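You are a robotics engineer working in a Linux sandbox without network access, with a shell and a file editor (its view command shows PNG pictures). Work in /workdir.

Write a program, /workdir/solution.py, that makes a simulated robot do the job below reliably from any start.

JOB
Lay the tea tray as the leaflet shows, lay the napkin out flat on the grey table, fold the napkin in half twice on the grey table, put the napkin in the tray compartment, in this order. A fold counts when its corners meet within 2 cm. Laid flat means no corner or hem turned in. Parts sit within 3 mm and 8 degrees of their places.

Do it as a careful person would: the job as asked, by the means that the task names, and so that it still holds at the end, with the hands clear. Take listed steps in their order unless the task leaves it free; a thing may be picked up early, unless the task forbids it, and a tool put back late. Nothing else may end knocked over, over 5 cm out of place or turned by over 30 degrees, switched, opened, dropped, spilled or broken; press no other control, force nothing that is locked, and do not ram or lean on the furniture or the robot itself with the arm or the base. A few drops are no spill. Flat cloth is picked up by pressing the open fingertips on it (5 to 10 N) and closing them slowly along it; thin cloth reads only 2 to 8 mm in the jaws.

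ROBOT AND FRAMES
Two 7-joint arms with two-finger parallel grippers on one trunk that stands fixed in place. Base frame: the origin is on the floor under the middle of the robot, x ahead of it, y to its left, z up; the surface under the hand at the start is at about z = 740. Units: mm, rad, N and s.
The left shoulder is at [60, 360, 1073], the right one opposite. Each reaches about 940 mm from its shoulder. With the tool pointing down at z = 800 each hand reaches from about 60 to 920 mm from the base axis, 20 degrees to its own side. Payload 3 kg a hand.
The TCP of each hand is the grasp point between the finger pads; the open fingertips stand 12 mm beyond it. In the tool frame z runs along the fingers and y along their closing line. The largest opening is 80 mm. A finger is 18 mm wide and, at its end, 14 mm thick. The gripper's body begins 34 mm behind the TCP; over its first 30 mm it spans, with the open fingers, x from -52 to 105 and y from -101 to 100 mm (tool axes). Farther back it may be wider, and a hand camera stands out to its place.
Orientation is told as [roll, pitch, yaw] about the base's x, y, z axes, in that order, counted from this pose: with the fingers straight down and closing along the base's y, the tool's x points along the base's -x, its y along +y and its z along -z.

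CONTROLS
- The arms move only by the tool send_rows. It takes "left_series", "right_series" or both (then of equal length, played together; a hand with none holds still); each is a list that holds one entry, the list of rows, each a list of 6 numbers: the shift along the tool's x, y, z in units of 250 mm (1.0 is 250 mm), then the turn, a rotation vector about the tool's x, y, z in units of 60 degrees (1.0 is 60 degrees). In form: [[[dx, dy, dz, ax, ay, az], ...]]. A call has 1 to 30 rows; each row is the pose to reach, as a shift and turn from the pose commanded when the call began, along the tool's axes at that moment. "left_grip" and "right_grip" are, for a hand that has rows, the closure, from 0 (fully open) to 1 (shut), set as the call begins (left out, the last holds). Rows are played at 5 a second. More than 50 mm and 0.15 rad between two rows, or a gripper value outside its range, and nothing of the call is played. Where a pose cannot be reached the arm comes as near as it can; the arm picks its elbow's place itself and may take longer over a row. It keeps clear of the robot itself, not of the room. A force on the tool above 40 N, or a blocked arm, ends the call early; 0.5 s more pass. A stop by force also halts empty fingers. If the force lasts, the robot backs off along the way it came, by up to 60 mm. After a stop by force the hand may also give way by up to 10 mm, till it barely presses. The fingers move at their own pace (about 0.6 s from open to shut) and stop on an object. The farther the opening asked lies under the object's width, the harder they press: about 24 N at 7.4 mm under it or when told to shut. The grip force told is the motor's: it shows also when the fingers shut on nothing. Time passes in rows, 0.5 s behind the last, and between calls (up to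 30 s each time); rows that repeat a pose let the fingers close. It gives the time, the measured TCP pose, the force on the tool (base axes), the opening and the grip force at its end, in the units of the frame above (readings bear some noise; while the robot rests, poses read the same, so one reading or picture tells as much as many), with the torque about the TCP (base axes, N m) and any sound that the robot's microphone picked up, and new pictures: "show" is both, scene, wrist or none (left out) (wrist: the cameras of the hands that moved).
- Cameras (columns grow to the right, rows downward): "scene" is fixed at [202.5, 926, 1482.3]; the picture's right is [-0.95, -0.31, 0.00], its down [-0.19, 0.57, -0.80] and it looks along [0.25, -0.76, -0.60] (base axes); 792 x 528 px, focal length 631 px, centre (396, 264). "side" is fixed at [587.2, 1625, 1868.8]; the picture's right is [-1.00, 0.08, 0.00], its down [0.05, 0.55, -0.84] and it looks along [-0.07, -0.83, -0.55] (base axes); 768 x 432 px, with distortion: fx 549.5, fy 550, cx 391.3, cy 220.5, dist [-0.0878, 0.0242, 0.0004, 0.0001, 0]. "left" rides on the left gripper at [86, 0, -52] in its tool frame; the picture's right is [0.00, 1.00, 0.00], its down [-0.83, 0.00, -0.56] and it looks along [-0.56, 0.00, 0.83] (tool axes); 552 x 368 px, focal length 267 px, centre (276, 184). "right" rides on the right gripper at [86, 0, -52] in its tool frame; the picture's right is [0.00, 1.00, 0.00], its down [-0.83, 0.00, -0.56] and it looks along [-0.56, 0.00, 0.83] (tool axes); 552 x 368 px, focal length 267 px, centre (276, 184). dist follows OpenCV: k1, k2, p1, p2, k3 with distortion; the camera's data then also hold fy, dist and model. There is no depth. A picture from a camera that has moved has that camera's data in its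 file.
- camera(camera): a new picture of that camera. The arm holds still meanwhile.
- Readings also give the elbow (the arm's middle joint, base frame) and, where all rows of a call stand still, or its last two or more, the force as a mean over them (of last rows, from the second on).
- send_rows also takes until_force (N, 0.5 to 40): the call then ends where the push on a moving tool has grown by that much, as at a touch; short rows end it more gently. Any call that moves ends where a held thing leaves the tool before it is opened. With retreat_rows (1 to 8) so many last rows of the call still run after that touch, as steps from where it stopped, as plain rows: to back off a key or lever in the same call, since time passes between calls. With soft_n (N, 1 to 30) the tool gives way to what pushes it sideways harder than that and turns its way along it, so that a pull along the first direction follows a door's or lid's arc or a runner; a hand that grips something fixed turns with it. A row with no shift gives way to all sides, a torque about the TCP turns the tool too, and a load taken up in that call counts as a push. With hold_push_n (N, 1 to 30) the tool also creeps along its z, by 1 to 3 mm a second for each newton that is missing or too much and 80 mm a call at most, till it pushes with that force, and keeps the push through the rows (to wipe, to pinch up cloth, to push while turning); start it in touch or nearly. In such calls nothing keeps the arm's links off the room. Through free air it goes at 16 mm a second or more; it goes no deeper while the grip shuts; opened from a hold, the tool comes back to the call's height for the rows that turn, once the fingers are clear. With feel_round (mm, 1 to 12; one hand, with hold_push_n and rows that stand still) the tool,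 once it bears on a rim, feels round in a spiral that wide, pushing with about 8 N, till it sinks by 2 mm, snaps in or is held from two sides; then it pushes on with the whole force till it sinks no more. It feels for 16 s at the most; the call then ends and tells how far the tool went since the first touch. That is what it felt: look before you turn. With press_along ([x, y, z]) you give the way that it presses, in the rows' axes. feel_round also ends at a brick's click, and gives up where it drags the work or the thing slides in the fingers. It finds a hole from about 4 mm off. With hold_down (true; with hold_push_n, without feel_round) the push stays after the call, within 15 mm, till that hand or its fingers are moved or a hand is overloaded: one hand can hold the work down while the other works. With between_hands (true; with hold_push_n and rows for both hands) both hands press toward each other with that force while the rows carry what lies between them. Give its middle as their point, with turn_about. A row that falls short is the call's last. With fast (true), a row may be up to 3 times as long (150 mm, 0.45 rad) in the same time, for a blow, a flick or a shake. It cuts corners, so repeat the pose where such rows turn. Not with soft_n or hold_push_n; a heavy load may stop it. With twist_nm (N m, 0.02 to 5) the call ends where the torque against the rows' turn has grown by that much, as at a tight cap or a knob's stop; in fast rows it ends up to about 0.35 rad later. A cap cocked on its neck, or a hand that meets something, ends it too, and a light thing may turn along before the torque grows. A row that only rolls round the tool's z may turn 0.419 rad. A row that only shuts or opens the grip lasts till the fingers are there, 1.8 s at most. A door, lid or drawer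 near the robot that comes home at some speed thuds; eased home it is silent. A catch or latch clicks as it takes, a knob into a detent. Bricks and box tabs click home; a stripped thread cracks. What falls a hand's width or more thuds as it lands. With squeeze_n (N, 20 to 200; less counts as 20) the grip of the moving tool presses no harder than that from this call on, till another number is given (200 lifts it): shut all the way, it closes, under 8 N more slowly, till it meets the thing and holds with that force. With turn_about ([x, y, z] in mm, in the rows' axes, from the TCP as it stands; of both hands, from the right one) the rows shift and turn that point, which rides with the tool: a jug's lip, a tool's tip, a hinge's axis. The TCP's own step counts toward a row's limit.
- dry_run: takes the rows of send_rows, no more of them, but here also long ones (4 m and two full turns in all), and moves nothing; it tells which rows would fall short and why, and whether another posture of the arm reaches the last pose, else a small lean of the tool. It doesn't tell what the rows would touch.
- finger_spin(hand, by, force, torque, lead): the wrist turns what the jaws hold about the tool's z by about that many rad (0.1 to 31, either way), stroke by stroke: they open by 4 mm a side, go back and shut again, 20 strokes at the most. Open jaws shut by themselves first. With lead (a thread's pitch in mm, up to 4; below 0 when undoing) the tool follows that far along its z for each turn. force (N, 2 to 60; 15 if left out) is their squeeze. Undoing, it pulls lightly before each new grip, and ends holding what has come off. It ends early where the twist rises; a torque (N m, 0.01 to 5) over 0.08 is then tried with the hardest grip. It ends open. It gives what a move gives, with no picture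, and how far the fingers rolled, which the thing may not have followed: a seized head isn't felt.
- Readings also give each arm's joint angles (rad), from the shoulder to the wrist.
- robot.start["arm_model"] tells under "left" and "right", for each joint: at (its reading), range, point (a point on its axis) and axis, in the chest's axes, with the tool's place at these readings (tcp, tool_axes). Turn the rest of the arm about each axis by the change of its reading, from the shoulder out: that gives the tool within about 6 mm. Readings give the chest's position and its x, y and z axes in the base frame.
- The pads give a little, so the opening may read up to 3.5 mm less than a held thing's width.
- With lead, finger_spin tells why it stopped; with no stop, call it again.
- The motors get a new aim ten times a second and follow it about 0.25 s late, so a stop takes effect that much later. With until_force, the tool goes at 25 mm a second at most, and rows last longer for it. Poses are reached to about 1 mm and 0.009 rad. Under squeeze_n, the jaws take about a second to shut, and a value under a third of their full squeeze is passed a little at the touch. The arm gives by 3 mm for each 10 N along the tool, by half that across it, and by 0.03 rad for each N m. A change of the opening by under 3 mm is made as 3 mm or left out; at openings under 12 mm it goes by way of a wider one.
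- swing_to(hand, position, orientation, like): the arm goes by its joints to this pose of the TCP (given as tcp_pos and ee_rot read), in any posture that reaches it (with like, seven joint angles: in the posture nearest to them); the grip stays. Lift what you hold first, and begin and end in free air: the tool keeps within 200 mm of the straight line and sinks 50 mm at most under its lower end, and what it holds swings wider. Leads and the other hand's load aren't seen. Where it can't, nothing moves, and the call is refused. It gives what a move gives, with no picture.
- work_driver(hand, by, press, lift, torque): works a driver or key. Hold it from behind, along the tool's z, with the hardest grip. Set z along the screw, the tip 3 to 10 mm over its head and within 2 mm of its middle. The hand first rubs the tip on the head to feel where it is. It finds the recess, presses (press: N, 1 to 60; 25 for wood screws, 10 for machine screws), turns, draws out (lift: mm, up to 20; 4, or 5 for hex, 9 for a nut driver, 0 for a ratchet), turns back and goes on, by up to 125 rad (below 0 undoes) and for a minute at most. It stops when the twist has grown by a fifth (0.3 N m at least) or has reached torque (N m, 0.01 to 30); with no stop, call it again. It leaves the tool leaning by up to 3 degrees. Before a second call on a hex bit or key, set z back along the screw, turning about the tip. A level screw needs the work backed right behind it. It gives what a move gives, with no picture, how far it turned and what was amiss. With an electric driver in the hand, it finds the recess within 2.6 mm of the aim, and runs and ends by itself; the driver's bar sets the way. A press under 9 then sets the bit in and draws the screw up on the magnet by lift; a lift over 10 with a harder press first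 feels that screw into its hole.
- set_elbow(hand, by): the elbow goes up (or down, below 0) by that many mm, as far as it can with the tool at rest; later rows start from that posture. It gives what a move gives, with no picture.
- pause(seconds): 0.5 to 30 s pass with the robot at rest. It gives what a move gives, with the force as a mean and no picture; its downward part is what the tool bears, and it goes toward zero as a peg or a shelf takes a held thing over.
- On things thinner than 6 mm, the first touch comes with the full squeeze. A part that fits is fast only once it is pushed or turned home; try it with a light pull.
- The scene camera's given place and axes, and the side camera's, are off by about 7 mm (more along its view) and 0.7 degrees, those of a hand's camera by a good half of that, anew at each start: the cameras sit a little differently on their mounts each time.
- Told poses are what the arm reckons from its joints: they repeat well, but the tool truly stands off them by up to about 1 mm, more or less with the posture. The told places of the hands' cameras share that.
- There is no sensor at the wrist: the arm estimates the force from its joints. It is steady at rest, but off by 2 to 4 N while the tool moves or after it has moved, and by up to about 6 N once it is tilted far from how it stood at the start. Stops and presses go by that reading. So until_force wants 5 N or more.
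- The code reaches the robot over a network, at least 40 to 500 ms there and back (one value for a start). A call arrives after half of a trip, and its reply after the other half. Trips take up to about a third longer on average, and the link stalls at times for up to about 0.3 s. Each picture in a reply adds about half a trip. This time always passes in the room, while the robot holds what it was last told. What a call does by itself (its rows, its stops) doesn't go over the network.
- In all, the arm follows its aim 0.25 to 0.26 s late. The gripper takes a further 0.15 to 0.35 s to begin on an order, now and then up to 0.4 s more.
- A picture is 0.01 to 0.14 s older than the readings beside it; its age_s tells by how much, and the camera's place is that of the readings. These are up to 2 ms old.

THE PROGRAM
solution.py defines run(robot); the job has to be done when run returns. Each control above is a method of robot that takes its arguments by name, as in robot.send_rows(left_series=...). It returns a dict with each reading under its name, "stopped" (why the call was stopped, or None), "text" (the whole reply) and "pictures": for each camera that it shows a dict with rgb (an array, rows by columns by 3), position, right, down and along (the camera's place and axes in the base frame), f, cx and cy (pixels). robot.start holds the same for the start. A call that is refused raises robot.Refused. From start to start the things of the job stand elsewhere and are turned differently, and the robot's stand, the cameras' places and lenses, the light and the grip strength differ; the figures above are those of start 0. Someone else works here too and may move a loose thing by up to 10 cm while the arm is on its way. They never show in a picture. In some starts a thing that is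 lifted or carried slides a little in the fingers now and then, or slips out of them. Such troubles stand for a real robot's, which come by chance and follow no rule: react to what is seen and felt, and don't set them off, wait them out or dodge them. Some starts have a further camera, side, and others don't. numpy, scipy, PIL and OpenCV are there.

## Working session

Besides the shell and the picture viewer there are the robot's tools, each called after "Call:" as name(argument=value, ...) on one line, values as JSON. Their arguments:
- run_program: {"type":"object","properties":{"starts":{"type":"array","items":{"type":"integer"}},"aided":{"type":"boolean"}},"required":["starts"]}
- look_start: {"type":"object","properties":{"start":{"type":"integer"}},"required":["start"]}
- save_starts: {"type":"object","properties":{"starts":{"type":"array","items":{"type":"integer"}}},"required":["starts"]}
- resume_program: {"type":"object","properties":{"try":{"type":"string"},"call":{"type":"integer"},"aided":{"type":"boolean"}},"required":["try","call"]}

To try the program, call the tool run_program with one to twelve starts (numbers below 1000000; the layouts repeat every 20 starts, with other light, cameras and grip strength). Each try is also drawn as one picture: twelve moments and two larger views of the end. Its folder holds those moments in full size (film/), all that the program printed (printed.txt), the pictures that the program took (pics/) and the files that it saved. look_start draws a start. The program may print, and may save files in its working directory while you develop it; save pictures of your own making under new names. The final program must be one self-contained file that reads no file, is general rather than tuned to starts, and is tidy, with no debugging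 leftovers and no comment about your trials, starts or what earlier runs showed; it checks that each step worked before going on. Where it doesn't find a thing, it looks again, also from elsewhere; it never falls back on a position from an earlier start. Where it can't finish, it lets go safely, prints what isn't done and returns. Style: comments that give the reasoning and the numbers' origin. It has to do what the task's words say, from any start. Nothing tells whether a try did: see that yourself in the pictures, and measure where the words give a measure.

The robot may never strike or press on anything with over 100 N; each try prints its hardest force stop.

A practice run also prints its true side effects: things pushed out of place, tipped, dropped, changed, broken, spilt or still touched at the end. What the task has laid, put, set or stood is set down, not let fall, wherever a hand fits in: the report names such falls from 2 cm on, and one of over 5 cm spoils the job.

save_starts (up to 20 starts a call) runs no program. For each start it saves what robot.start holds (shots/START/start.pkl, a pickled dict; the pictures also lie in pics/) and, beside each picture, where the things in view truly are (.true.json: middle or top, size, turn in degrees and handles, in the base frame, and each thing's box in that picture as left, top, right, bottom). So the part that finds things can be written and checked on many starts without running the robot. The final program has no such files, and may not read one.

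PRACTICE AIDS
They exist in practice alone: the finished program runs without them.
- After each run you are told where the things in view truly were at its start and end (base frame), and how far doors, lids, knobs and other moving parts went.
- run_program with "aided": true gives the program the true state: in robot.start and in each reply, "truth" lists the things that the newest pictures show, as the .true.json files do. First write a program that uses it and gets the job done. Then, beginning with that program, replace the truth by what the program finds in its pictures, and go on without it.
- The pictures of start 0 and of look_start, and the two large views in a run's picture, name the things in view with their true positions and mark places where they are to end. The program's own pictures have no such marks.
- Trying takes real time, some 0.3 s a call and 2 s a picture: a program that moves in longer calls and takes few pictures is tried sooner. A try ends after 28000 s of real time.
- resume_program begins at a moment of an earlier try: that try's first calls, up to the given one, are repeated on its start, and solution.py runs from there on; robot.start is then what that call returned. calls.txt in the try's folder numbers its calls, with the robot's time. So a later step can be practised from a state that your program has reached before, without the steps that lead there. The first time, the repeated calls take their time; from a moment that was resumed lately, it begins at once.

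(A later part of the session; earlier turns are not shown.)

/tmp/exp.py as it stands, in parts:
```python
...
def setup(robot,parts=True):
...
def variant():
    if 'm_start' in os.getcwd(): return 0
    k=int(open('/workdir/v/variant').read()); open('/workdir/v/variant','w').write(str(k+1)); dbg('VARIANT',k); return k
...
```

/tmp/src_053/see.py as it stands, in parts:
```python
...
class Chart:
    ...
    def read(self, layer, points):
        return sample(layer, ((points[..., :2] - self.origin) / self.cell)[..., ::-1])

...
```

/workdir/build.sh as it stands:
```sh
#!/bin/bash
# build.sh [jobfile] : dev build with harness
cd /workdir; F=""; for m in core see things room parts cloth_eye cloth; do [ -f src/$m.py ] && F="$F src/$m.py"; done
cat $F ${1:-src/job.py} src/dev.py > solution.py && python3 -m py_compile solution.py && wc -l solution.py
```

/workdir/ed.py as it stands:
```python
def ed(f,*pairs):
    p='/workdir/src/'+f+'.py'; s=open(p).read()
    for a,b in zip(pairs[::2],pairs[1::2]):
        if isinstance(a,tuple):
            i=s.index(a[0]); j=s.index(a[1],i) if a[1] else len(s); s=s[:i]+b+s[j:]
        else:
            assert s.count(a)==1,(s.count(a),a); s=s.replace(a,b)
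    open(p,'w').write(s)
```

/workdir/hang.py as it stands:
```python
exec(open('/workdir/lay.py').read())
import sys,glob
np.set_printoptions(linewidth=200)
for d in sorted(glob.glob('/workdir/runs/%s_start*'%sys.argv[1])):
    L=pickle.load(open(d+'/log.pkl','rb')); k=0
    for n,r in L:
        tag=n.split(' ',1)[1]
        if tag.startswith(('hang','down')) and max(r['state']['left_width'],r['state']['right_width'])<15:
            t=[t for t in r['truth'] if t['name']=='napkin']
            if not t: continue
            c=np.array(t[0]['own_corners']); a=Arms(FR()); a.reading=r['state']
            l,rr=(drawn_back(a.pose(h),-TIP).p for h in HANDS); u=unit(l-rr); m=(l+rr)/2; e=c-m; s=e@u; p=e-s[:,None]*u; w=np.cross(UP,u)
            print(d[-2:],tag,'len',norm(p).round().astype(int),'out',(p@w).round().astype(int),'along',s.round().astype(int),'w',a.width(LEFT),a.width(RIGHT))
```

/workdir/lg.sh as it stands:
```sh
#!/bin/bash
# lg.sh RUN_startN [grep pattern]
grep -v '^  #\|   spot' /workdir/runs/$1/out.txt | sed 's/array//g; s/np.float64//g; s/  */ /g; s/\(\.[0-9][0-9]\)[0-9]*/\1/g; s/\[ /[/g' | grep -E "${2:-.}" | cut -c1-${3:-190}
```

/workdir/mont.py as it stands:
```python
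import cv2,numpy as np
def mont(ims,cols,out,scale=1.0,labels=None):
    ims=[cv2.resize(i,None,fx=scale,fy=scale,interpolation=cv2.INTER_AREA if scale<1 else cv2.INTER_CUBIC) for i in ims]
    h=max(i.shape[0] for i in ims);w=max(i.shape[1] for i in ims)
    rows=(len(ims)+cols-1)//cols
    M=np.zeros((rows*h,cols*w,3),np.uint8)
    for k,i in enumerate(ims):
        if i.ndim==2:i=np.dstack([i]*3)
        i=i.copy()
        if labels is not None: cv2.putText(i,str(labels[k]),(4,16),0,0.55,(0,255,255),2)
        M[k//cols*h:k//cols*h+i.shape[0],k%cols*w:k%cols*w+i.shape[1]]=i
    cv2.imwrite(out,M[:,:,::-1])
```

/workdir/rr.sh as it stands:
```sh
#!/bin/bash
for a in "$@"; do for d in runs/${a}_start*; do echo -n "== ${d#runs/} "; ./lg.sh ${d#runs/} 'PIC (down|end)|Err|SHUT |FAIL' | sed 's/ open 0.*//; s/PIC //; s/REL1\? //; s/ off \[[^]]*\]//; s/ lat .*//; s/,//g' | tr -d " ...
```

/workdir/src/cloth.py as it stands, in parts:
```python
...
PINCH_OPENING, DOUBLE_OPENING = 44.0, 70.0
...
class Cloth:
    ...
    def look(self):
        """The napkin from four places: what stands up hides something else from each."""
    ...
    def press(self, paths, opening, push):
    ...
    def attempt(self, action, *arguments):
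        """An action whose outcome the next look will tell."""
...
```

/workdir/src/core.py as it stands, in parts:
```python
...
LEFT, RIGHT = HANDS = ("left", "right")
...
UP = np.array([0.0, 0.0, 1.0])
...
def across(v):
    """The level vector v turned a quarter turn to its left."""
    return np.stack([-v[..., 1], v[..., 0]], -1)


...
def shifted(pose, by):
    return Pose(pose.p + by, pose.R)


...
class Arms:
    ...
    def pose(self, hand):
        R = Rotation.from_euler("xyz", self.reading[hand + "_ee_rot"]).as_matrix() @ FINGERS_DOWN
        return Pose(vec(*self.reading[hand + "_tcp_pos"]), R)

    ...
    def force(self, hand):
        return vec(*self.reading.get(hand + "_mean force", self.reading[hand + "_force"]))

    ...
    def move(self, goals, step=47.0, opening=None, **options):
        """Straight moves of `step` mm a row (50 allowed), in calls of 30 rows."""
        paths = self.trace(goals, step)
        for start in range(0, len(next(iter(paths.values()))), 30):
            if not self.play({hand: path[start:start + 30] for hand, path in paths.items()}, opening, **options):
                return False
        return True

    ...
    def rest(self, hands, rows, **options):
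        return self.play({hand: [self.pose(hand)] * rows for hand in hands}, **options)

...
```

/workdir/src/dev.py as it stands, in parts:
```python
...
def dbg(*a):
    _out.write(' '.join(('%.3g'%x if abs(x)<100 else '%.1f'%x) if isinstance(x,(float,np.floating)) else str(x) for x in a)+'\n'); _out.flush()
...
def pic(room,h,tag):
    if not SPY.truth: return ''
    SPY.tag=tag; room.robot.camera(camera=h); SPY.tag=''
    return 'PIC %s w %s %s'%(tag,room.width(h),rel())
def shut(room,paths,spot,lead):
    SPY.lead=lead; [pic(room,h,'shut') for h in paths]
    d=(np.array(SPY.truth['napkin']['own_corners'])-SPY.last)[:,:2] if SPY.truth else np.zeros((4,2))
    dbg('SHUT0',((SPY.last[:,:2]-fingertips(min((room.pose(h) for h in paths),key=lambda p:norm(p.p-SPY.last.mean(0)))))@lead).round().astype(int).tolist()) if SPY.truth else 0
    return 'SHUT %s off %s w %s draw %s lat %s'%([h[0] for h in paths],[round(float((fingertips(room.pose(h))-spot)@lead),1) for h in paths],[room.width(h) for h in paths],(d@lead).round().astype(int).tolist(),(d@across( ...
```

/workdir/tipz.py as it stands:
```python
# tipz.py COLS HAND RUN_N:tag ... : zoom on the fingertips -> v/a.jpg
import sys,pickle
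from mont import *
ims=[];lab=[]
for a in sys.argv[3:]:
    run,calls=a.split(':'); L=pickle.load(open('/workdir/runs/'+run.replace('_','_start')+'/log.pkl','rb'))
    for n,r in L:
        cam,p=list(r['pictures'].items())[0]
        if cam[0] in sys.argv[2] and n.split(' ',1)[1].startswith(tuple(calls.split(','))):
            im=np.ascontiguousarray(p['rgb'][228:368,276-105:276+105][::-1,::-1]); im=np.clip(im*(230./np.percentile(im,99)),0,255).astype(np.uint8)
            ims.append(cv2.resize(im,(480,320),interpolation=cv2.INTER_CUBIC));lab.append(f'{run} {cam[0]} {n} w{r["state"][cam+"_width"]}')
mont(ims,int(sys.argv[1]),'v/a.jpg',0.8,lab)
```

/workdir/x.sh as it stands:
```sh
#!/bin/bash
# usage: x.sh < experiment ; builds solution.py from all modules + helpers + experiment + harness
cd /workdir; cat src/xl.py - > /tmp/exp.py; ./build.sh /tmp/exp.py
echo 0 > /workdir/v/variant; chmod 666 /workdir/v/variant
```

Call:
resume_program(try="084_start24", call=179, aided=true)

```text
start 24: the program ran to its end; ended at 431 s after 52 calls; force stops 0; side effects: none; picture: runs/087_start24/film.png
truly, at the start (base frame, mm): tea tray middle [487.0, -267.0, 752.0], turned -155.0 degrees; clay teapot middle [574.0, 445.0, 779.0], turned -70.0 degrees; tea infuser middle [434.0, 510.0, 773.0], turned -89.0 degrees; teapot lid middle [435.0, 426.0, 763.0], turned -89.0 degrees; cup saucer middle [319.0, 388.0, 756.0], turned 29.0 degrees; tea cup middle [351.0, 514.0, 769.0], turned -89.0 degrees; napkin middle [508.0, 66.0, 761.0], its own corners [[414.0, 42.0, 741.0], [453.0, 141.0, 741.0], [524.0, 125.0, 743.0], [541.0, -47.0, 741.0]], 28% lying open; grey table top [585.0, 58.0, 740.0], turned 90.0 degrees; tray compartment top [464.0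, -217.0, 748.0], turned -155.0 degrees; leaflet middle [809.0, 93.0, 873.0], turned -90.0 degrees
truly, at the end (base frame, mm): tea tray middle [487.0, -267.0, 752.0], turned -155.0 degrees; clay teapot middle [574.0, 445.0, 779.0], turned -70.0 degrees; tea infuser middle [434.0, 510.0, 773.0], turned -89.0 degrees; teapot lid middle [435.0, 426.0, 763.0], turned -89.0 degrees; cup saucer middle [319.0, 388.0, 756.0], turned 29.0 degrees; tea cup middle [351.0, 514.0, 769.0], turned -89.0 degrees; napkin middle [538.0, 138.0, 743.0], its own corners [[489.0, 45.0, 746.0], [489.0, 34.0, 741.0], [506.0, 32.0, 741.0], [504.0, 44.0, 745.0]], 27% lying open; grey table top [585.0, 58.0, 740.0], turned 90.0 degrees; tray compartment top [464.0, -217.0, 748.0], turned -155.0 degrees; white parts board middle [449.0, 469.0, 744.0], turned -89.0 degrees; leaflet middle [817.0, 95.0, 873.0], turned -91.0 degrees
```

```bash
cd /workdir; for r in 086 087; do ./lg.sh ${r}_start24 '^P |Err' | sed 's/PIC.*REL//'; done
```

```text
P start REL back [9, 7, -8, -8] side [7, 9, -8, -8] max 24 top 767 open 0.27
P E  back [8, 8, -6, -11] side [4, 11, -4, -11] max 29 top 758 open 0.27
P mid  back [8, 8, -6, -11] side [4, 11, -4, -11] max 29 top 758 open 0.27
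P E2  back [8, 8, -6, -11] side [4, 12, -4, -11] max 30 top 757 open 0.27
P back  back [8, 8, -6, -11] side [4, 12, -4, -11] max 30 top 757 open 0.27
P C  back [8, 8, -6, -10] side [3, 12, -4, -11] max 30 top 757 open 0.28
P E  back [8, 8, -5, -10] side [3, 12, -4, -11] max 30 top 757 open 0.27
P start REL back [5, 9, -6, -8] side [9, -1, -10, 2] max 23 top 756 open 0.28
P E  back [5, 9, -6, -8] side [8, -1, -10, 2] max 22 top 756 open 0.28
P mid  back [5, 9, -7, -7] side [9, -1, -10, 2] max 23 top 756 open 0.28
P E2  back [5, 9, -6, -8] side [9, -1, -10, 2] max 23 top 756 open 0.28
P back  back [5, 9, -6, -8] side [9, -1, -10, 2] max 23 top 756 open 0.28
P C  back [5, 9, -6, -8] side [9, -1, -10, 2] max 22 top 756 open 0.27
P E  back [5, 9, -6, -8] side [9, -1, -10, 2] max 22 top 756 open 0.27
```

```bash
cd /workdir
cat > /tmp/e8.py <<'E'
def run(robot):
    global DOUBLE_OPENING,LANDING,SWEEP
    room,c=setup(robot,True); DOUBLE_OPENING,G,W,G2,O=[(42,15,70,26,0),(42,15,70,26,0),(42,15,70,26,3),(42,15,70,26,-3)][variant()]; P=15; SWEEP=62
    LANDING=[(a/1.35,h) for a,h in [(-170,150),(-60,90),(50,45),(75,15)]]
    def pinch(paths,opening,push):
        up=lambda:room.move({h:[shifted(room.pose(h),z*UP) for z in (2,4,6,9,14)] for h in paths})
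        c.press(paths,opening,push)
        room.rest(paths,2,opening=G,hold_push_n=push)
        up()
        room.rest(paths,3,opening=W)
        room.move({h:shifted(p[0],-1*UP) for h,p in paths.items()},step=2)
        for _ in range(3):
            room.rest(paths,3,hold_push_n=P)
            if all(room.force(h)[2]>P-2.5 for h in paths): break
        room.rest(paths,2,opening=G2,hold_push_n=P); dbg(shut(room,paths,oc,L[0]))
        room.rest(paths,2,opening=0,hold_push_n=P)
    c.pinch=pinch
    sheet=c.look(); oc=SPY.last[:,:2].mean(0); ml=sheet.mirror_line; L=[0]
    def mirror(side,spare):
        l=ml(side,spare); L[0]=n=across(l[1]-l[0]); return l+n*((oc-l[0])@n+O)
    sheet.mirror_line=mirror
    c.attempt(c.fold,sheet,2); dbg(pic(room,LEFT,'end'),pic(room,RIGHT,'end')[:0])
E
python3 - <<'E'
from ed import ed
ed('cloth','(36 if number == 1 else 53)','(36 if number == 1 else SWEEP)','ANY_YAW = ','SWEEP = 53\nANY_YAW = ')
E
./x.sh < /tmp/e8.py
```

```text
2020 solution.py
```

Call:
resume_program(try="063_start24", call=138, aided=true)

```text
start 24: the program ran to its end; ended at 337 s after 38 calls; force stops 0; side effects: none; picture: runs/088_start24/film.png
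truly, at the start (base frame, mm): tea tray middle [487.0, -267.0, 752.0], turned -155.0 degrees; clay teapot middle [574.0, 445.0, 779.0], turned -70.0 degrees; tea infuser middle [434.0, 510.0, 773.0], turned -89.0 degrees; teapot lid middle [435.0, 426.0, 763.0], turned -89.0 degrees; cup saucer middle [319.0, 388.0, 756.0], turned 29.0 degrees; tea cup middle [351.0, 514.0, 769.0], turned -89.0 degrees; napkin middle [508.0, 66.0, 761.0], its own corners [[414.0, 42.0, 741.0], [453.0, 141.0, 741.0], [524.0, 125.0, 743.0], [541.0, -47.0, 741.0]], 28% lying open; grey table top [585.0, 58.0, 740.0], turned 90.0 degrees; tray compartment top [464.0, -217.0, 748.0], turned -155.0 degrees; leaflet middle [809.0, 93.0, 873.0], turned -90.0 degrees
truly, at the end (base frame, mm): tea tray middle [487.0, -267.0, 752.0], turned -155.0 degrees; clay teapot middle [574.0, 445.0, 779.0], turned -70.0 degrees; tea infuser middle [434.0, 510.0, 773.0], turned -89.0 degrees; teapot lid middle [435.0, 426.0, 763.0], turned -89.0 degrees; cup saucer middle [319.0, 388.0, 756.0], turned 29.0 degrees; tea cup middle [351.0, 514.0, 769.0], turned -89.0 degrees; napkin middle [552.0, 134.0, 743.0], its own corners [[503.0, 34.0, 745.0], [499.0, 39.0, 741.0], [527.0, 30.0, 741.0], [518.0, 31.0, 744.0]], 27% lying open; grey table top [585.0, 58.0, 740.0], turned 90.0 degrees; tray compartment top [464.0, -217.0, 748.0], turned -155.0 degrees; leaflet middle [824.0, 96.0, 873.0], turned -92.0 degrees; white parts board middle [449.0, 469.0, 744.0], turned -89.0 degrees
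```

Call:
resume_program(try="064_start13", call=149, aided=true)

```text
start 13: the program ran to its end; ended at 366 s after 39 calls; force stops 0; side effects: none; picture: runs/089_start13/film.png
truly, at the start (base frame, mm): tea tray middle [512.0, -479.0, 752.0], turned 5.0 degrees; clay teapot middle [593.0, 273.0, 776.0], turned 35.0 degrees; tea infuser middle [342.0, 188.0, 773.0], turned 162.0 degrees; teapot lid middle [436.0, 341.0, 761.0], turned -153.0 degrees; cup saucer middle [319.0, 268.0, 756.0], turned -97.0 degrees; tea cup middle [321.0, 371.0, 763.0], turned -172.0 degrees; napkin middle [526.0, -53.0, 757.0], its own corners [[439.0, -66.0, 741.0], [486.0, 32.0, 741.0], [578.0, 22.0, 747.0], [536.0, -169.0, 741.0]], 26% lying open; grey table top [585.0, -92.0, 740.0], turned 90.0 degrees; tray compartment top [516.0, -534.0, 748.0], turned 5.0 degrees; leaflet middle [770.0, -33.0, 873.0], turned -93.0 degrees; white parts board middle [435.0, 242.0, 744.0], turned -95.0 degrees
truly, at the end (base frame, mm): tea tray middle [512.0, -479.0, 752.0], turned 5.0 degrees; clay teapot middle [593.0, 277.0, 776.0], turned 32.0 degrees; tea infuser middle [342.0, 190.0, 773.0], turned 164.0 degrees; teapot lid middle [433.0, 346.0, 761.0], turned -154.0 degrees; cup saucer middle [317.0, 269.0, 756.0], turned -96.0 degrees; tea cup middle [321.0, 371.0, 763.0], turned -172.0 degrees; napkin middle [507.0, -25.0, 743.0], its own corners [[463.0, -131.0, 743.0], [479.0, -128.0, 741.0], [492.0, -129.0, 741.0], [478.0, -130.0, 745.0]], 27% lying open; grey table top [585.0, -92.0, 740.0], turned 90.0 degrees; tray compartment top [516.0, -534.0, 748.0], turned 5.0 degrees; leaflet middle [776.0, -33.0, 873.0], turned -93.0 degrees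; white parts board middle [434.0, 246.0, 744.0], turned -94.0 degrees
```

Call:
resume_program(try="063_start24", call=138, aided=true)

```text
start 24: the program ran to its end; ended at 344 s after 39 calls; force stops 0; side effects: none; picture: runs/090_start24/film.png
truly, at the start (base frame, mm): tea tray middle [487.0, -267.0, 752.0], turned -155.0 degrees; clay teapot middle [574.0, 445.0, 779.0], turned -70.0 degrees; tea infuser middle [434.0, 510.0, 773.0], turned -89.0 degrees; teapot lid middle [435.0, 426.0, 763.0], turned -89.0 degrees; cup saucer middle [319.0, 388.0, 756.0], turned 29.0 degrees; tea cup middle [351.0, 514.0, 769.0], turned -89.0 degrees; napkin middle [508.0, 66.0, 761.0], its own corners [[414.0, 42.0, 741.0], [453.0, 141.0, 741.0], [524.0, 125.0, 743.0], [541.0, -47.0, 741.0]], 28% lying open; grey table top [585.0, 58.0, 740.0], turned 90.0 degrees; tray compartment top [464.0, -217.0, 748.0], turned -155.0 degrees; leaflet middle [809.0, 93.0, 873.0], turned -90.0 degrees
truly, at the end (base frame, mm): tea tray middle [487.0, -267.0, 752.0], turned -155.0 degrees; clay teapot middle [574.0, 445.0, 779.0], turned -70.0 degrees; tea infuser middle [434.0, 510.0, 773.0], turned -89.0 degrees; teapot lid middle [435.0, 426.0, 763.0], turned -89.0 degrees; cup saucer middle [319.0, 388.0, 756.0], turned 29.0 degrees; tea cup middle [351.0, 514.0, 769.0], turned -89.0 degrees; napkin middle [555.0, 143.0, 745.0], its own corners [[501.0, 46.0, 745.0], [511.0, 48.0, 741.0], [523.0, 41.0, 741.0], [515.0, 44.0, 744.0]], 26% lying open; grey table top [585.0, 58.0, 740.0], turned 90.0 degrees; tray compartment top [464.0, -217.0, 748.0], turned -155.0 degrees; leaflet middle [825.0, 96.0, 873.0], turned -92.0 degrees;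 white parts board middle [449.0, 469.0, 744.0], turned -89.0 degrees
```

Call:
resume_program(try="064_start13", call=149, aided=true)

```text
start 13: the program ran to its end; ended at 357 s after 40 calls; force stops 0; side effects: none; picture: runs/091_start13/film.png
truly, at the start (base frame, mm): tea tray middle [512.0, -479.0, 752.0], turned 5.0 degrees; clay teapot middle [593.0, 273.0, 776.0], turned 35.0 degrees; tea infuser middle [342.0, 188.0, 773.0], turned 162.0 degrees; teapot lid middle [436.0, 341.0, 761.0], turned -153.0 degrees; cup saucer middle [319.0, 268.0, 756.0], turned -97.0 degrees; tea cup middle [321.0, 371.0, 763.0], turned -172.0 degrees; napkin middle [526.0, -53.0, 757.0], its own corners [[439.0, -66.0, 741.0], [486.0, 32.0, 741.0], [578.0, 22.0, 747.0], [536.0, -169.0, 741.0]], 26% lying open; grey table top [585.0, -92.0, 740.0], turned 90.0 degrees; tray compartment top [516.0, -534.0, 748.0], turned 5.0 degrees; leaflet middle [770.0, -33.0, 873.0], turned -93.0 degrees; white parts board middle [435.0, 242.0, 744.0], turned -95.0 degrees
truly, at the end (base frame, mm): tea tray middle [512.0, -479.0, 752.0], turned 5.0 degrees; clay teapot middle [593.0, 277.0, 776.0], turned 32.0 degrees; tea infuser middle [342.0, 190.0, 773.0], turned 164.0 degrees; teapot lid middle [433.0, 346.0, 761.0], turned -154.0 degrees; cup saucer middle [317.0, 269.0, 756.0], turned -96.0 degrees; tea cup middle [321.0, 371.0, 763.0], turned -172.0 degrees; napkin middle [503.0, -21.0, 743.0], its own corners [[467.0, -128.0, 746.0], [467.0, -122.0, 741.0], [479.0, -124.0, 741.0], [471.0, -125.0, 746.0]], 26% lying open; grey table top [585.0, -92.0, 740.0], turned 90.0 degrees; tray compartment top [516.0, -534.0, 748.0], turned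 5.0 degrees; leaflet middle [779.0, -31.0, 873.0], turned -94.0 degrees; white parts board middle [434.0, 246.0, 744.0], turned -94.0 degrees
```

```bash
cd /workdir; ./rr.sh 088 089 090 091; python3 tipz.py 4 r 088_24:shut,open,iron 089_13:shut,open,iron 090_24:shut,open,iron 091_13:shut,open,iron
```

```text
== 088_start24 SHUT [l r] w [24.5 25.8] draw [33 -29 -30 35]|SHUT [l r] w [2.4 3.1] draw [43 -32 -42 47]|down w 2.4 back [9 6 -16 2] side [4 10 -9 -4] max 29 top 796|end w 29.6 back [8 9 -12 -5] side [4 10 -10 -5] max 29 top 767|
24 hang len [136 137 123 123] out [  9  -8 -20  14] along [-67 -64 -80 -77] w 2.4 3.1
== 089_start13 SHUT [l r] w [24.5 25.4] draw [36 -32 -33 37]|SHUT [l r] w [2.9 3.1] draw [46 -43 -44 48]|down w 2.9 back [14 -3 -14 3] side [6 1 -7 -1] max 30 top 795|end w 29.9 back [14 -2 -13 0] side [6 1 -6 0] max 29 top 767|
13 hang len [135 123 121 120] out [ 16 -13 -21  19] along [-70 -68 -78 -78] w 2.9 3.1
== 090_start24 SHUT [l r] w [24.8 25.5] draw [35 -27 -27 37]|SHUT [l r] w [3.4 3.4] draw [46 -38 -39 48]|down w 3.1 back [13 -5 -14 6] side [5 2 -8 0] max 30 top 794|end w 30.3 back [10 0 -8 -2] side [6 4 -8 -2] max 23 top 765|
24 hang len [131 121 118 119] out [  7  -3 -19  15] along [-67 -72 -82 -75] w 3.1 3.1
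== 091_start13 SHUT [l r] w [24.7 24.8] draw [36 -33 -34 38]|SHUT [l r] w [2.5 3.1] draw [47 -43 -43 48]|down w 2.5 back [5 0 -9 4] side [-2 5 -2 -1] max 15 top 797|end w 29.5 back [5 2 -7 0] side [-1 4 -3 0] max 14 top 757|
13 hang len [125 123 122 121] out [  5 -12 -20  17] along [-80 -70 -77 -78] w 2.5 3.1
```

View /workdir/v/a.jpg

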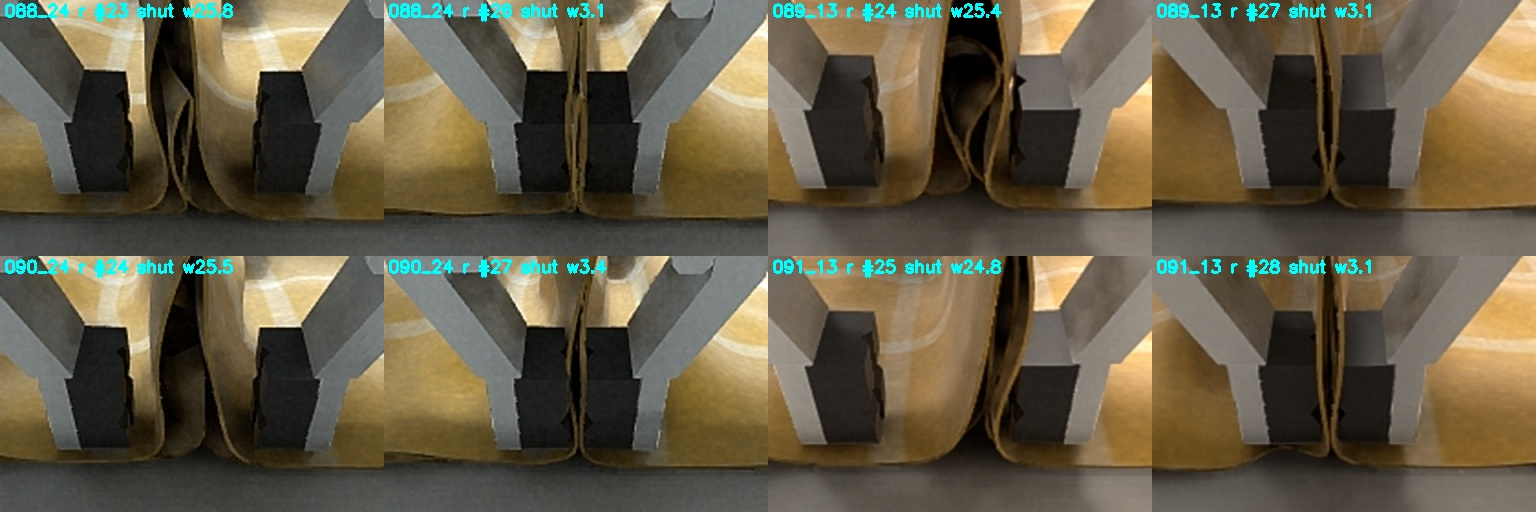

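```bash
cd /workdir
cat > /tmp/e8.py <<'E'
def run(robot):
    global DOUBLE_OPENING,LANDING,SWEEP
    room,c=setup(robot,True); DOUBLE_OPENING,G,H,RE,O=[(42,25,2.5,0,0),(42,25,2.5,0,0),(42,28,2.5,12,3),(42,28,2.5,12,-3)][variant()]; P=15; SWEEP=45 if RE else 38
    LANDING=[(a/1.35,h) for a,h in [(-170,170),(-60,105),(50,50),(75,15)]]
    def pinch(paths,opening,push):
        up=lambda:room.move({h:[shifted(room.pose(h),z*UP) for z in (2,4,6,9,12)] for h in paths})
        to=lambda H:room.move({h:[shifted(p[0],H*UP)]*2 for h,p in paths.items()},step=4)
        c.press(paths,opening,push)
        room.rest(paths,2,opening=G,hold_push_n=push)
        up(); to(H); dbg(shut(room,paths,oc,L[0]))
        room.rest(paths,4,opening=0)
        if RE:
            to(H+RE); room.rest(paths,3,opening=16); to(H); dbg(shut(room,paths,oc,L[0])); room.rest(paths,4,opening=0)
    c.pinch=pinch
    sheet=c.look(); oc=SPY.last[:,:2].mean(0); ml=sheet.mirror_line; L=[0]
    def mirror(side,spare):
        l=ml(side,spare); L[0]=n=across(l[1]-l[0]); return l+n*((oc-l[0])@n+O)
    sheet.mirror_line=mirror
    c.attempt(c.fold,sheet,2); dbg(pic(room,LEFT,'end'),pic(room,RIGHT,'end')[:0])
E
./x.sh < /tmp/e8.py
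```

```text
2017 solution.py
```

Call:
resume_program(try="063_start24", call=138, aided=true)

```text
start 24: the program ran to its end; ended at 331 s after 35 calls; force stops 0; side effects: none; picture: runs/092_start24/film.png
truly, at the start (base frame, mm): tea tray middle [487.0, -267.0, 752.0], turned -155.0 degrees; clay teapot middle [574.0, 445.0, 779.0], turned -70.0 degrees; tea infuser middle [434.0, 510.0, 773.0], turned -89.0 degrees; teapot lid middle [435.0, 426.0, 763.0], turned -89.0 degrees; cup saucer middle [319.0, 388.0, 756.0], turned 29.0 degrees; tea cup middle [351.0, 514.0, 769.0], turned -89.0 degrees; napkin middle [508.0, 66.0, 761.0], its own corners [[414.0, 42.0, 741.0], [453.0, 141.0, 741.0], [524.0, 125.0, 743.0], [541.0, -47.0, 741.0]], 28% lying open; grey table top [585.0, 58.0, 740.0], turned 90.0 degrees; tray compartment top [464.0, -217.0, 748.0], turned -155.0 degrees; leaflet middle [809.0, 93.0, 873.0], turned -90.0 degrees
truly, at the end (base frame, mm): tea tray middle [487.0, -267.0, 752.0], turned -155.0 degrees; clay teapot middle [574.0, 445.0, 779.0], turned -70.0 degrees; tea infuser middle [434.0, 510.0, 773.0], turned -89.0 degrees; teapot lid middle [435.0, 426.0, 763.0], turned -89.0 degrees; cup saucer middle [319.0, 388.0, 756.0], turned 29.0 degrees; tea cup middle [351.0, 514.0, 769.0], turned -89.0 degrees; napkin middle [510.0, 137.0, 746.0], its own corners [[409.0, 87.0, 743.0], [468.0, 121.0, 741.0], [494.0, 19.0, 741.0], [485.0, 27.0, 743.0]], 29% lying open; grey table top [585.0, 58.0, 740.0], turned 90.0 degrees; tray compartment top [464.0, -217.0, 748.0], turned -155.0 degrees; leaflet middle [809.0, 93.0, 873.0], turned -90.0 degrees; white parts board middle [449.0, 469.0,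 744.0], turned -89.0 degrees
```

Call:
resume_program(try="064_start13", call=149, aided=true)

```text
start 13: the program ran to its end; ended at 348 s after 36 calls; force stops 0; side effects: none; picture: runs/093_start13/film.png
truly, at the start (base frame, mm): tea tray middle [512.0, -479.0, 752.0], turned 5.0 degrees; clay teapot middle [593.0, 273.0, 776.0], turned 35.0 degrees; tea infuser middle [342.0, 188.0, 773.0], turned 162.0 degrees; teapot lid middle [436.0, 341.0, 761.0], turned -153.0 degrees; cup saucer middle [319.0, 268.0, 756.0], turned -97.0 degrees; tea cup middle [321.0, 371.0, 763.0], turned -172.0 degrees; napkin middle [526.0, -53.0, 757.0], its own corners [[439.0, -66.0, 741.0], [486.0, 32.0, 741.0], [578.0, 22.0, 747.0], [536.0, -169.0, 741.0]], 26% lying open; grey table top [585.0, -92.0, 740.0], turned 90.0 degrees; tray compartment top [516.0, -534.0, 748.0], turned 5.0 degrees; leaflet middle [770.0, -33.0, 873.0], turned -93.0 degrees; white parts board middle [435.0, 242.0, 744.0], turned -95.0 degrees
truly, at the end (base frame, mm): tea tray middle [512.0, -479.0, 752.0], turned 5.0 degrees; clay teapot middle [593.0, 277.0, 776.0], turned 32.0 degrees; tea infuser middle [342.0, 190.0, 773.0], turned 164.0 degrees; teapot lid middle [433.0, 346.0, 761.0], turned -154.0 degrees; cup saucer middle [317.0, 269.0, 756.0], turned -96.0 degrees; tea cup middle [321.0, 371.0, 763.0], turned -172.0 degrees; napkin middle [445.0, -55.0, 743.0], its own corners [[556.0, -83.0, 741.0], [553.0, -78.0, 745.0], [546.0, -90.0, 751.0], [543.0, -93.0, 741.0]], 27% lying open; grey table top [585.0, -92.0, 740.0], turned 90.0 degrees; tray compartment top [516.0, -534.0, 748.0], turned 5.0 degrees; white parts board middle [434.0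, 246.0, 744.0], turned -94.0 degrees; leaflet middle [770.0, -33.0, 873.0], turned -93.0 degrees
```

Call:
resume_program(try="063_start24", call=138, aided=true)

```text
start 24: the program ran to its end; ended at 333 s after 37 calls; force stops 0; side effects: none; picture: runs/094_start24/film.png
truly, at the start (base frame, mm): tea tray middle [487.0, -267.0, 752.0], turned -155.0 degrees; clay teapot middle [574.0, 445.0, 779.0], turned -70.0 degrees; tea infuser middle [434.0, 510.0, 773.0], turned -89.0 degrees; teapot lid middle [435.0, 426.0, 763.0], turned -89.0 degrees; cup saucer middle [319.0, 388.0, 756.0], turned 29.0 degrees; tea cup middle [351.0, 514.0, 769.0], turned -89.0 degrees; napkin middle [508.0, 66.0, 761.0], its own corners [[414.0, 42.0, 741.0], [453.0, 141.0, 741.0], [524.0, 125.0, 743.0], [541.0, -47.0, 741.0]], 28% lying open; grey table top [585.0, 58.0, 740.0], turned 90.0 degrees; tray compartment top [464.0, -217.0, 748.0], turned -155.0 degrees; leaflet middle [809.0, 93.0, 873.0], turned -90.0 degrees
truly, at the end (base frame, mm): tea tray middle [487.0, -267.0, 752.0], turned -155.0 degrees; clay teapot middle [574.0, 445.0, 779.0], turned -70.0 degrees; tea infuser middle [434.0, 510.0, 773.0], turned -89.0 degrees; teapot lid middle [435.0, 426.0, 763.0], turned -89.0 degrees; cup saucer middle [319.0, 388.0, 756.0], turned 29.0 degrees; tea cup middle [351.0, 514.0, 769.0], turned -89.0 degrees; napkin middle [500.0, 114.0, 742.0], its own corners [[384.0, -20.0, 743.0], [674.0, 115.0, 741.0], [676.0, 106.0, 743.0], [397.0, -26.0, 741.0]], 50% lying open; grey table top [585.0, 58.0, 740.0], turned 90.0 degrees; tray compartment top [464.0, -217.0, 748.0], turned -155.0 degrees; leaflet middle [809.0, 93.0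, 873.0], turned -90.0 degrees; white parts board middle [449.0, 469.0, 744.0], turned -89.0 degrees
```

Call:
resume_program(try="064_start13", call=149, aided=true)

```text
start 13: the program ran to its end; ended at 354 s after 42 calls; force stops 0; side effects: none; picture: runs/095_start13/film.png
truly, at the start (base frame, mm): tea tray middle [512.0, -479.0, 752.0], turned 5.0 degrees; clay teapot middle [593.0, 273.0, 776.0], turned 35.0 degrees; tea infuser middle [342.0, 188.0, 773.0], turned 162.0 degrees; teapot lid middle [436.0, 341.0, 761.0], turned -153.0 degrees; cup saucer middle [319.0, 268.0, 756.0], turned -97.0 degrees; tea cup middle [321.0, 371.0, 763.0], turned -172.0 degrees; napkin middle [526.0, -53.0, 757.0], its own corners [[439.0, -66.0, 741.0], [486.0, 32.0, 741.0], [578.0, 22.0, 747.0], [536.0, -169.0, 741.0]], 26% lying open; grey table top [585.0, -92.0, 740.0], turned 90.0 degrees; tray compartment top [516.0, -534.0, 748.0], turned 5.0 degrees; leaflet middle [770.0, -33.0, 873.0], turned -93.0 degrees; white parts board middle [435.0, 242.0, 744.0], turned -95.0 degrees
truly, at the end (base frame, mm): tea tray middle [512.0, -479.0, 752.0], turned 5.0 degrees; clay teapot middle [593.0, 277.0, 776.0], turned 32.0 degrees; tea infuser middle [342.0, 190.0, 773.0], turned 164.0 degrees; teapot lid middle [433.0, 346.0, 761.0], turned -154.0 degrees; cup saucer middle [317.0, 269.0, 756.0], turned -96.0 degrees; tea cup middle [321.0, 371.0, 763.0], turned -172.0 degrees; napkin middle [477.0, -36.0, 743.0], its own corners [[440.0, -144.0, 746.0], [441.0, -120.0, 741.0], [455.0, -138.0, 741.0], [447.0, -140.0, 746.0]], 27% lying open; grey table top [585.0, -92.0, 740.0], turned 90.0 degrees; tray compartment top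 [516.0, -534.0, 748.0], turned 5.0 degrees; leaflet middle [770.0, -33.0, 873.0], turned -93.0 degrees; white parts board middle [434.0, 246.0, 744.0], turned -94.0 degrees
```

```bash
cd /workdir; ./rr.sh 092 093 094 095; python3 tipz.py 5 r 092_24:shut 094_24:shut 093_13:shut 095_13:shut
```

```text
== 092_start24 SHUT [l r] w [24.5 26.2] draw [9 -6 -6 9]|SHUT [l r] w [2.4 2.0] draw [9 -9 -14 12]|down w 2.4 back [42 -33 -12 3] side [45 51 -52 -44] max 111 top 772|end w 30.3 back [40 -28 -8 -3] side [45 50 -53 -42] max 109 top 768|
24 hang len [171 174 148 149] out [ 12 -31  -9  15] along [-38 -26 -80 -78] w 2.4 2.0
== 093_start13 SHUT [r l] w [24.5 25.0] draw [-10 8 8 -11]|SHUT [r l] w [2.2 2.2] draw [-14 14 16 -14]|down w 2.2 back [4 5 4 -13] side [0 -3 0 4] max 19 top 769|end w 30.1 back [7 7 -5 -9] side [0 -5 2 3] max 18 top 765|
13 hang len [155 154 149 148] out [  0 -14 -20  10] along [-80 -71 -78 -80] w 2.2 2.2
== 094_start24 SHUT [l r] w [27.5 27.2] draw [7 -4 -4 8]|SHUT [l r] w [16.0 15.6] draw [10 -4 -10 17]|SHUT [l r] w [0.0 2.0] draw [10 -4 -12 18]|FAILED the fingers have missed the napkin|end w 42.2 [-9 -11] [2 -9] |
== 095_start13 SHUT [l r] w [26.8 27.4] draw [8 -6 -7 9]|SHUT [l r] w [16.0 15.8] draw [12 -18 -19 12]|SHUT [l r] w [2.2 2.7] draw [12 -18 -19 12]|down w 2.2 back [11 -8 -11 8] side [-6 17 -6 -5] max 30 top 770|end w 30.2 back [9 -3 -7 1] side [-5 16 -7 -5] max 25 top 762|
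13 hang len [155 154 149 147] out [  3 -16 -22  10] along [-78 -70 -77 -79] w 2.2 2.7
```

View /workdir/v/a.jpg

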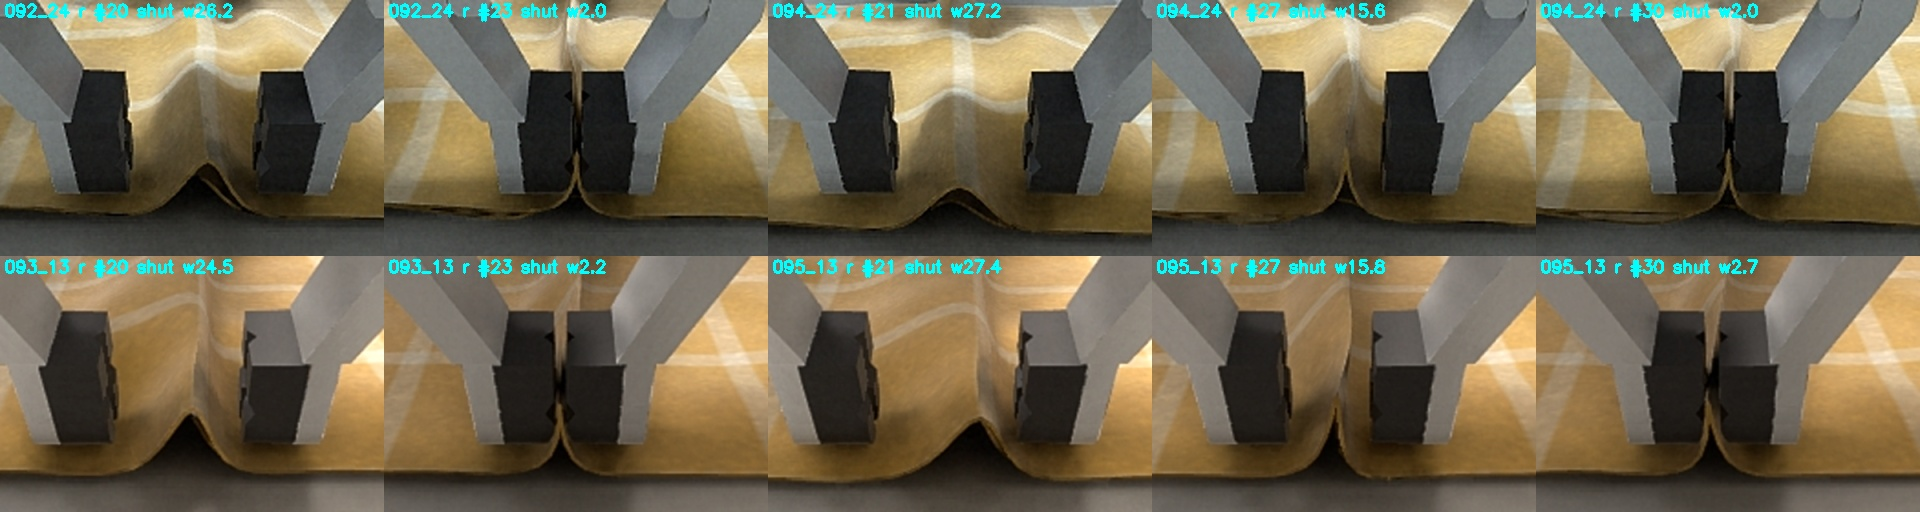

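```bash
cd /workdir
cat > /tmp/e8.py <<'E'
def run(robot):
    global DOUBLE_OPENING,LANDING,SWEEP,INSET
    room,c=setup(robot,True); DOUBLE_OPENING=42; G,HA,G2,H,INSET,O=[(20,30,34,4,0,0),(20,45,0,3,24,0),(20,30,34,4,0,0),(20,45,0,3,24,0)][variant()]; P=15; SWEEP=48
    LANDING=[(a/1.35,h) for a,h in [(-170,170),(-60,105),(50,50),(75,15)]]
    def pinch(paths,opening,push):
        A,B=LEFT,RIGHT
        up=lambda hs:room.move({h:[shifted(room.pose(h),z*UP) for z in (2,4,6,9,12)] for h in hs})
        to=lambda h,H,step=4:room.move({h:[shifted(paths[h][0],H*UP)]*2},step=step)
        c.press(paths,opening,push)
        room.rest(paths,2,opening=G,hold_push_n=push)
        room.rest([A],2,opening=0,hold_push_n=push)
        up(paths)
        if G2: room.rest([B],3,opening=48)
        to(A,HA); dbg(shut(room,paths,oc,L[0]))
        if G2:
            to(B,-1,2)
            for _ in range(3):
                room.rest([B],3,hold_push_n=P)
                if room.force(B)[2]>P-2.5: break
            room.rest([B],2,opening=G2,hold_push_n=P); up([B])
        to(B,H)
        if G2: dbg(shut(room,paths,oc,L[0]))
        room.rest([B],4,opening=0)
    c.pinch=pinch
    sheet=c.look(); oc=SPY.last[:,:2].mean(0); ml=sheet.mirror_line; L=[0]
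    def mirror(side,spare):
        l=ml(side,spare)
        if across(l[1]-l[0])[0]>0: l=l[::-1]
        L[0]=n=across(l[1]-l[0]); l=l+n*((oc-l[0])@n+O)
        k=np.flatnonzero(sheet.chart.read(sheet.depth,l)>11)
        return l[k[0]+INSET:]
    sheet.mirror_line=mirror
    c.attempt(c.fold,sheet,2); dbg(pic(room,LEFT,'end'),pic(room,RIGHT,'end')[:0])
E
./x.sh < /tmp/e8.py
```

```text
2031 solution.py
```

Call:
resume_program(try="063_start24", call=138, aided=true)

```text
start 24: the program ran to its end; ended at 352 s after 45 calls; force stops 0; side effects: none; picture: runs/096_start24/film.png
truly, at the start (base frame, mm): tea tray middle [487.0, -267.0, 752.0], turned -155.0 degrees; clay teapot middle [574.0, 445.0, 779.0], turned -70.0 degrees; tea infuser middle [434.0, 510.0, 773.0], turned -89.0 degrees; teapot lid middle [435.0, 426.0, 763.0], turned -89.0 degrees; cup saucer middle [319.0, 388.0, 756.0], turned 29.0 degrees; tea cup middle [351.0, 514.0, 769.0], turned -89.0 degrees; napkin middle [508.0, 66.0, 761.0], its own corners [[414.0, 42.0, 741.0], [453.0, 141.0, 741.0], [524.0, 125.0, 743.0], [541.0, -47.0, 741.0]], 28% lying open; grey table top [585.0, 58.0, 740.0], turned 90.0 degrees; tray compartment top [464.0, -217.0, 748.0], turned -155.0 degrees; leaflet middle [809.0, 93.0, 873.0], turned -90.0 degrees
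truly, at the end (base frame, mm): tea tray middle [487.0, -267.0, 752.0], turned -155.0 degrees; clay teapot middle [574.0, 445.0, 779.0], turned -70.0 degrees; tea infuser middle [434.0, 510.0, 773.0], turned -89.0 degrees; teapot lid middle [435.0, 426.0, 763.0], turned -89.0 degrees; cup saucer middle [319.0, 388.0, 756.0], turned 29.0 degrees; tea cup middle [351.0, 514.0, 769.0], turned -89.0 degrees; napkin middle [466.0, 109.0, 745.0], its own corners [[574.0, 92.0, 741.0], [574.0, 97.0, 742.0], [573.0, 81.0, 746.0], [564.0, 72.0, 741.0]], 26% lying open; grey table top [585.0, 58.0, 740.0], turned 90.0 degrees; tray compartment top [464.0, -217.0, 748.0], turned -155.0 degrees; white parts board middle [449.0, 469.0, 744.0], turned -89.0 degrees; leaflet middle [809.0, 93.0, 873.0], turned -90.0 degrees
```

Call:
resume_program(try="063_start24", call=138, aided=true)

```text
start 24: the program ran to its end; ended at 288 s after 8 calls; force stops 0; side effects: none; picture: runs/097_start24/film.png
truly, at the start (base frame, mm): tea tray middle [487.0, -267.0, 752.0], turned -155.0 degrees; clay teapot middle [574.0, 445.0, 779.0], turned -70.0 degrees; tea infuser middle [434.0, 510.0, 773.0], turned -89.0 degrees; teapot lid middle [435.0, 426.0, 763.0], turned -89.0 degrees; cup saucer middle [319.0, 388.0, 756.0], turned 29.0 degrees; tea cup middle [351.0, 514.0, 769.0], turned -89.0 degrees; napkin middle [508.0, 66.0, 761.0], its own corners [[414.0, 42.0, 741.0], [453.0, 141.0, 741.0], [524.0, 125.0, 743.0], [541.0, -47.0, 741.0]], 28% lying open; grey table top [585.0, 58.0, 740.0], turned 90.0 degrees; tray compartment top [464.0, -217.0, 748.0], turned -155.0 degrees; leaflet middle [809.0, 93.0, 873.0], turned -90.0 degrees
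truly, at the end (base frame, mm): tea tray middle [487.0, -267.0, 752.0], turned -155.0 degrees; clay teapot middle [574.0, 445.0, 779.0], turned -70.0 degrees; tea infuser middle [434.0, 510.0, 773.0], turned -89.0 degrees; teapot lid middle [435.0, 426.0, 763.0], turned -89.0 degrees; cup saucer middle [319.0, 388.0, 756.0], turned 29.0 degrees; tea cup middle [351.0, 514.0, 769.0], turned -89.0 degrees; napkin middle [507.0, 120.0, 741.0], its own corners [[392.0, -16.0, 742.0], [684.0, 123.0, 741.0], [689.0, 119.0, 744.0], [394.0, -20.0, 743.0]], 51% lying open; grey table top [585.0, 58.0, 740.0], turned 90.0 degrees; tray compartment top [464.0, -217.0, 748.0], turned -155.0 degrees; leaflet middle [809.0, 93.0, 873.0], turned -90.0 degrees; white parts board middle [449.0, 469.0, 744.0], turned -89.0 degrees
                      ^^^^^
TypeError: bad operand type for unary -: 'function'
```

Call:
resume_program(try="064_start13", call=149, aided=true)

```text
start 13: the program ran to its end; ended at 364 s after 46 calls; force stops 0; side effects: none; picture: runs/098_start13/film.png
truly, at the start (base frame, mm): tea tray middle [512.0, -479.0, 752.0], turned 5.0 degrees; clay teapot middle [593.0, 273.0, 776.0], turned 35.0 degrees; tea infuser middle [342.0, 188.0, 773.0], turned 162.0 degrees; teapot lid middle [436.0, 341.0, 761.0], turned -153.0 degrees; cup saucer middle [319.0, 268.0, 756.0], turned -97.0 degrees; tea cup middle [321.0, 371.0, 763.0], turned -172.0 degrees; napkin middle [526.0, -53.0, 757.0], its own corners [[439.0, -66.0, 741.0], [486.0, 32.0, 741.0], [578.0, 22.0, 747.0], [536.0, -169.0, 741.0]], 26% lying open; grey table top [585.0, -92.0, 740.0], turned 90.0 degrees; tray compartment top [516.0, -534.0, 748.0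], turned 5.0 degrees; leaflet middle [770.0, -33.0, 873.0], turned -93.0 degrees; white parts board middle [435.0, 242.0, 744.0], turned -95.0 degrees
truly, at the end (base frame, mm): tea tray middle [512.0, -479.0, 752.0], turned 5.0 degrees; clay teapot middle [593.0, 277.0, 776.0], turned 32.0 degrees; tea infuser middle [342.0, 190.0, 773.0], turned 164.0 degrees; teapot lid middle [433.0, 346.0, 761.0], turned -154.0 degrees; cup saucer middle [317.0, 269.0, 756.0], turned -96.0 degrees; tea cup middle [321.0, 371.0, 763.0], turned -172.0 degrees; napkin middle [440.0, -60.0, 743.0], its own corners [[556.0, -77.0, 741.0], [536.0, -101.0, 747.0], [538.0, -107.0, 750.0], [533.0, -106.0, 741.0]], 28% lying open; grey table top [585.0, -92.0, 740.0], turned 90.0 degrees; tray compartment top [516.0, -534.0, 748.0], turned 5.0 degrees; white parts board middle [434.0, 246.0, 744.0], turned -94.0 degrees; leaflet middle [770.0, -33.0, 873.0], turned -93.0 degrees
```

Call:
resume_program(try="064_start13", call=149, aided=true)

```text
start 13: the program ran to its end; ended at 366 s after 38 calls; force stops 0; side effects: none; picture: runs/099_start13/film.png
truly, at the start (base frame, mm): tea tray middle [512.0, -479.0, 752.0], turned 5.0 degrees; clay teapot middle [593.0, 273.0, 776.0], turned 35.0 degrees; tea infuser middle [342.0, 188.0, 773.0], turned 162.0 degrees; teapot lid middle [436.0, 341.0, 761.0], turned -153.0 degrees; cup saucer middle [319.0, 268.0, 756.0], turned -97.0 degrees; tea cup middle [321.0, 371.0, 763.0], turned -172.0 degrees; napkin middle [526.0, -53.0, 757.0], its own corners [[439.0, -66.0, 741.0], [486.0, 32.0, 741.0], [578.0, 22.0, 747.0], [536.0, -169.0, 741.0]], 26% lying open; grey table top [585.0, -92.0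, 740.0], turned 90.0 degrees; tray compartment top [516.0, -534.0, 748.0], turned 5.0 degrees; leaflet middle [770.0, -33.0, 873.0], turned -93.0 degrees; white parts board middle [435.0, 242.0, 744.0], turned -95.0 degrees
truly, at the end (base frame, mm): tea tray middle [512.0, -479.0, 752.0], turned 5.0 degrees; clay teapot middle [593.0, 277.0, 776.0], turned 32.0 degrees; tea infuser middle [342.0, 190.0, 773.0], turned 164.0 degrees; teapot lid middle [433.0, 346.0, 761.0], turned -154.0 degrees; cup saucer middle [317.0, 269.0, 756.0], turned -96.0 degrees; tea cup middle [321.0, 371.0, 763.0], turned -172.0 degrees; napkin middle [445.0, -62.0, 744.0], its own corners [[553.0, -89.0, 741.0], [552.0, -90.0, 743.0], [547.0, -94.0, 753.0], [514.0, -92.0, 741.0]], 26% lying open; grey table top [585.0, -92.0, 740.0], turned 90.0 degrees; tray compartment top [516.0, -534.0, 748.0], turned 5.0 degrees; white parts board middle [434.0, 246.0, 744.0], turned -94.0 degrees; leaflet middle [770.0, -33.0, 873.0], turned -93.0 degrees
```

```bash
cd /workdir; ./rr.sh 096 097 098 099; python3 tipz.py 5 r 096_24:shut 097_24:shut 098_13:shut 099_13:shut
```

```text
== 096_start24 SHUT [r l] w [48.3 2.0] draw [-11 9 11 -12]|SHUT [r l] w [33.0 2.0] draw [-12 14 16 -14]|SHUT [r l] w [2.0 2.0] draw [-14 15 16 -15]|down w 2.0 back [1 11 6 -18] side [-7 -4 7 5] max 31 top 776|end w 29.9 back [5 7 0 -12] side [-5 -9 5 9] max 27 top 770|
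24 hang len [155 155 147 144] out [ -2  -9 -18  12] along [-66 -63 -75 -74] w 2.0 2.0
== 097_start24 FAILED the hands cannot get at the fold|TypeError: bad operand type for unary -: function|
== 098_start13 SHUT [r l] w [47.7 2.2] draw [-13 13 14 -14]|SHUT [r l] w [32.9 2.2] draw [-21 19 20 -22]|SHUT [r l] w [2.5 2.2] draw [-22 29 30 -26]|down w 2.2 back [19 -4 2 -16] side [-11 1 6 3] max 38 top 784|end w 30.2 back [23 -6 -7 -11] side [-11 1 7 4] max 37 top 759|
13 hang len [155 133 131 132] out [  5 -19 -32   1] along [-77 -75 -82 -82] w 2.2 2.5
== 099_start13 SHUT [r l] w [20.0 2.7] draw [-14 14 15 -14]|SHUT [r l] w [3.2 2.7] draw [-19 15 16 -24]|down w 2.7 back [9 10 10 -28] side [1 6 7 -14] max 45 top 779|end w 29.7 back [11 10 4 -25] side [3 4 5 -12] max 39 top 755|
13 hang len [152 151 148 138] out [-17 -35 -48 -22] along [-74 -60 -61 -75] w 2.7 2.9
```

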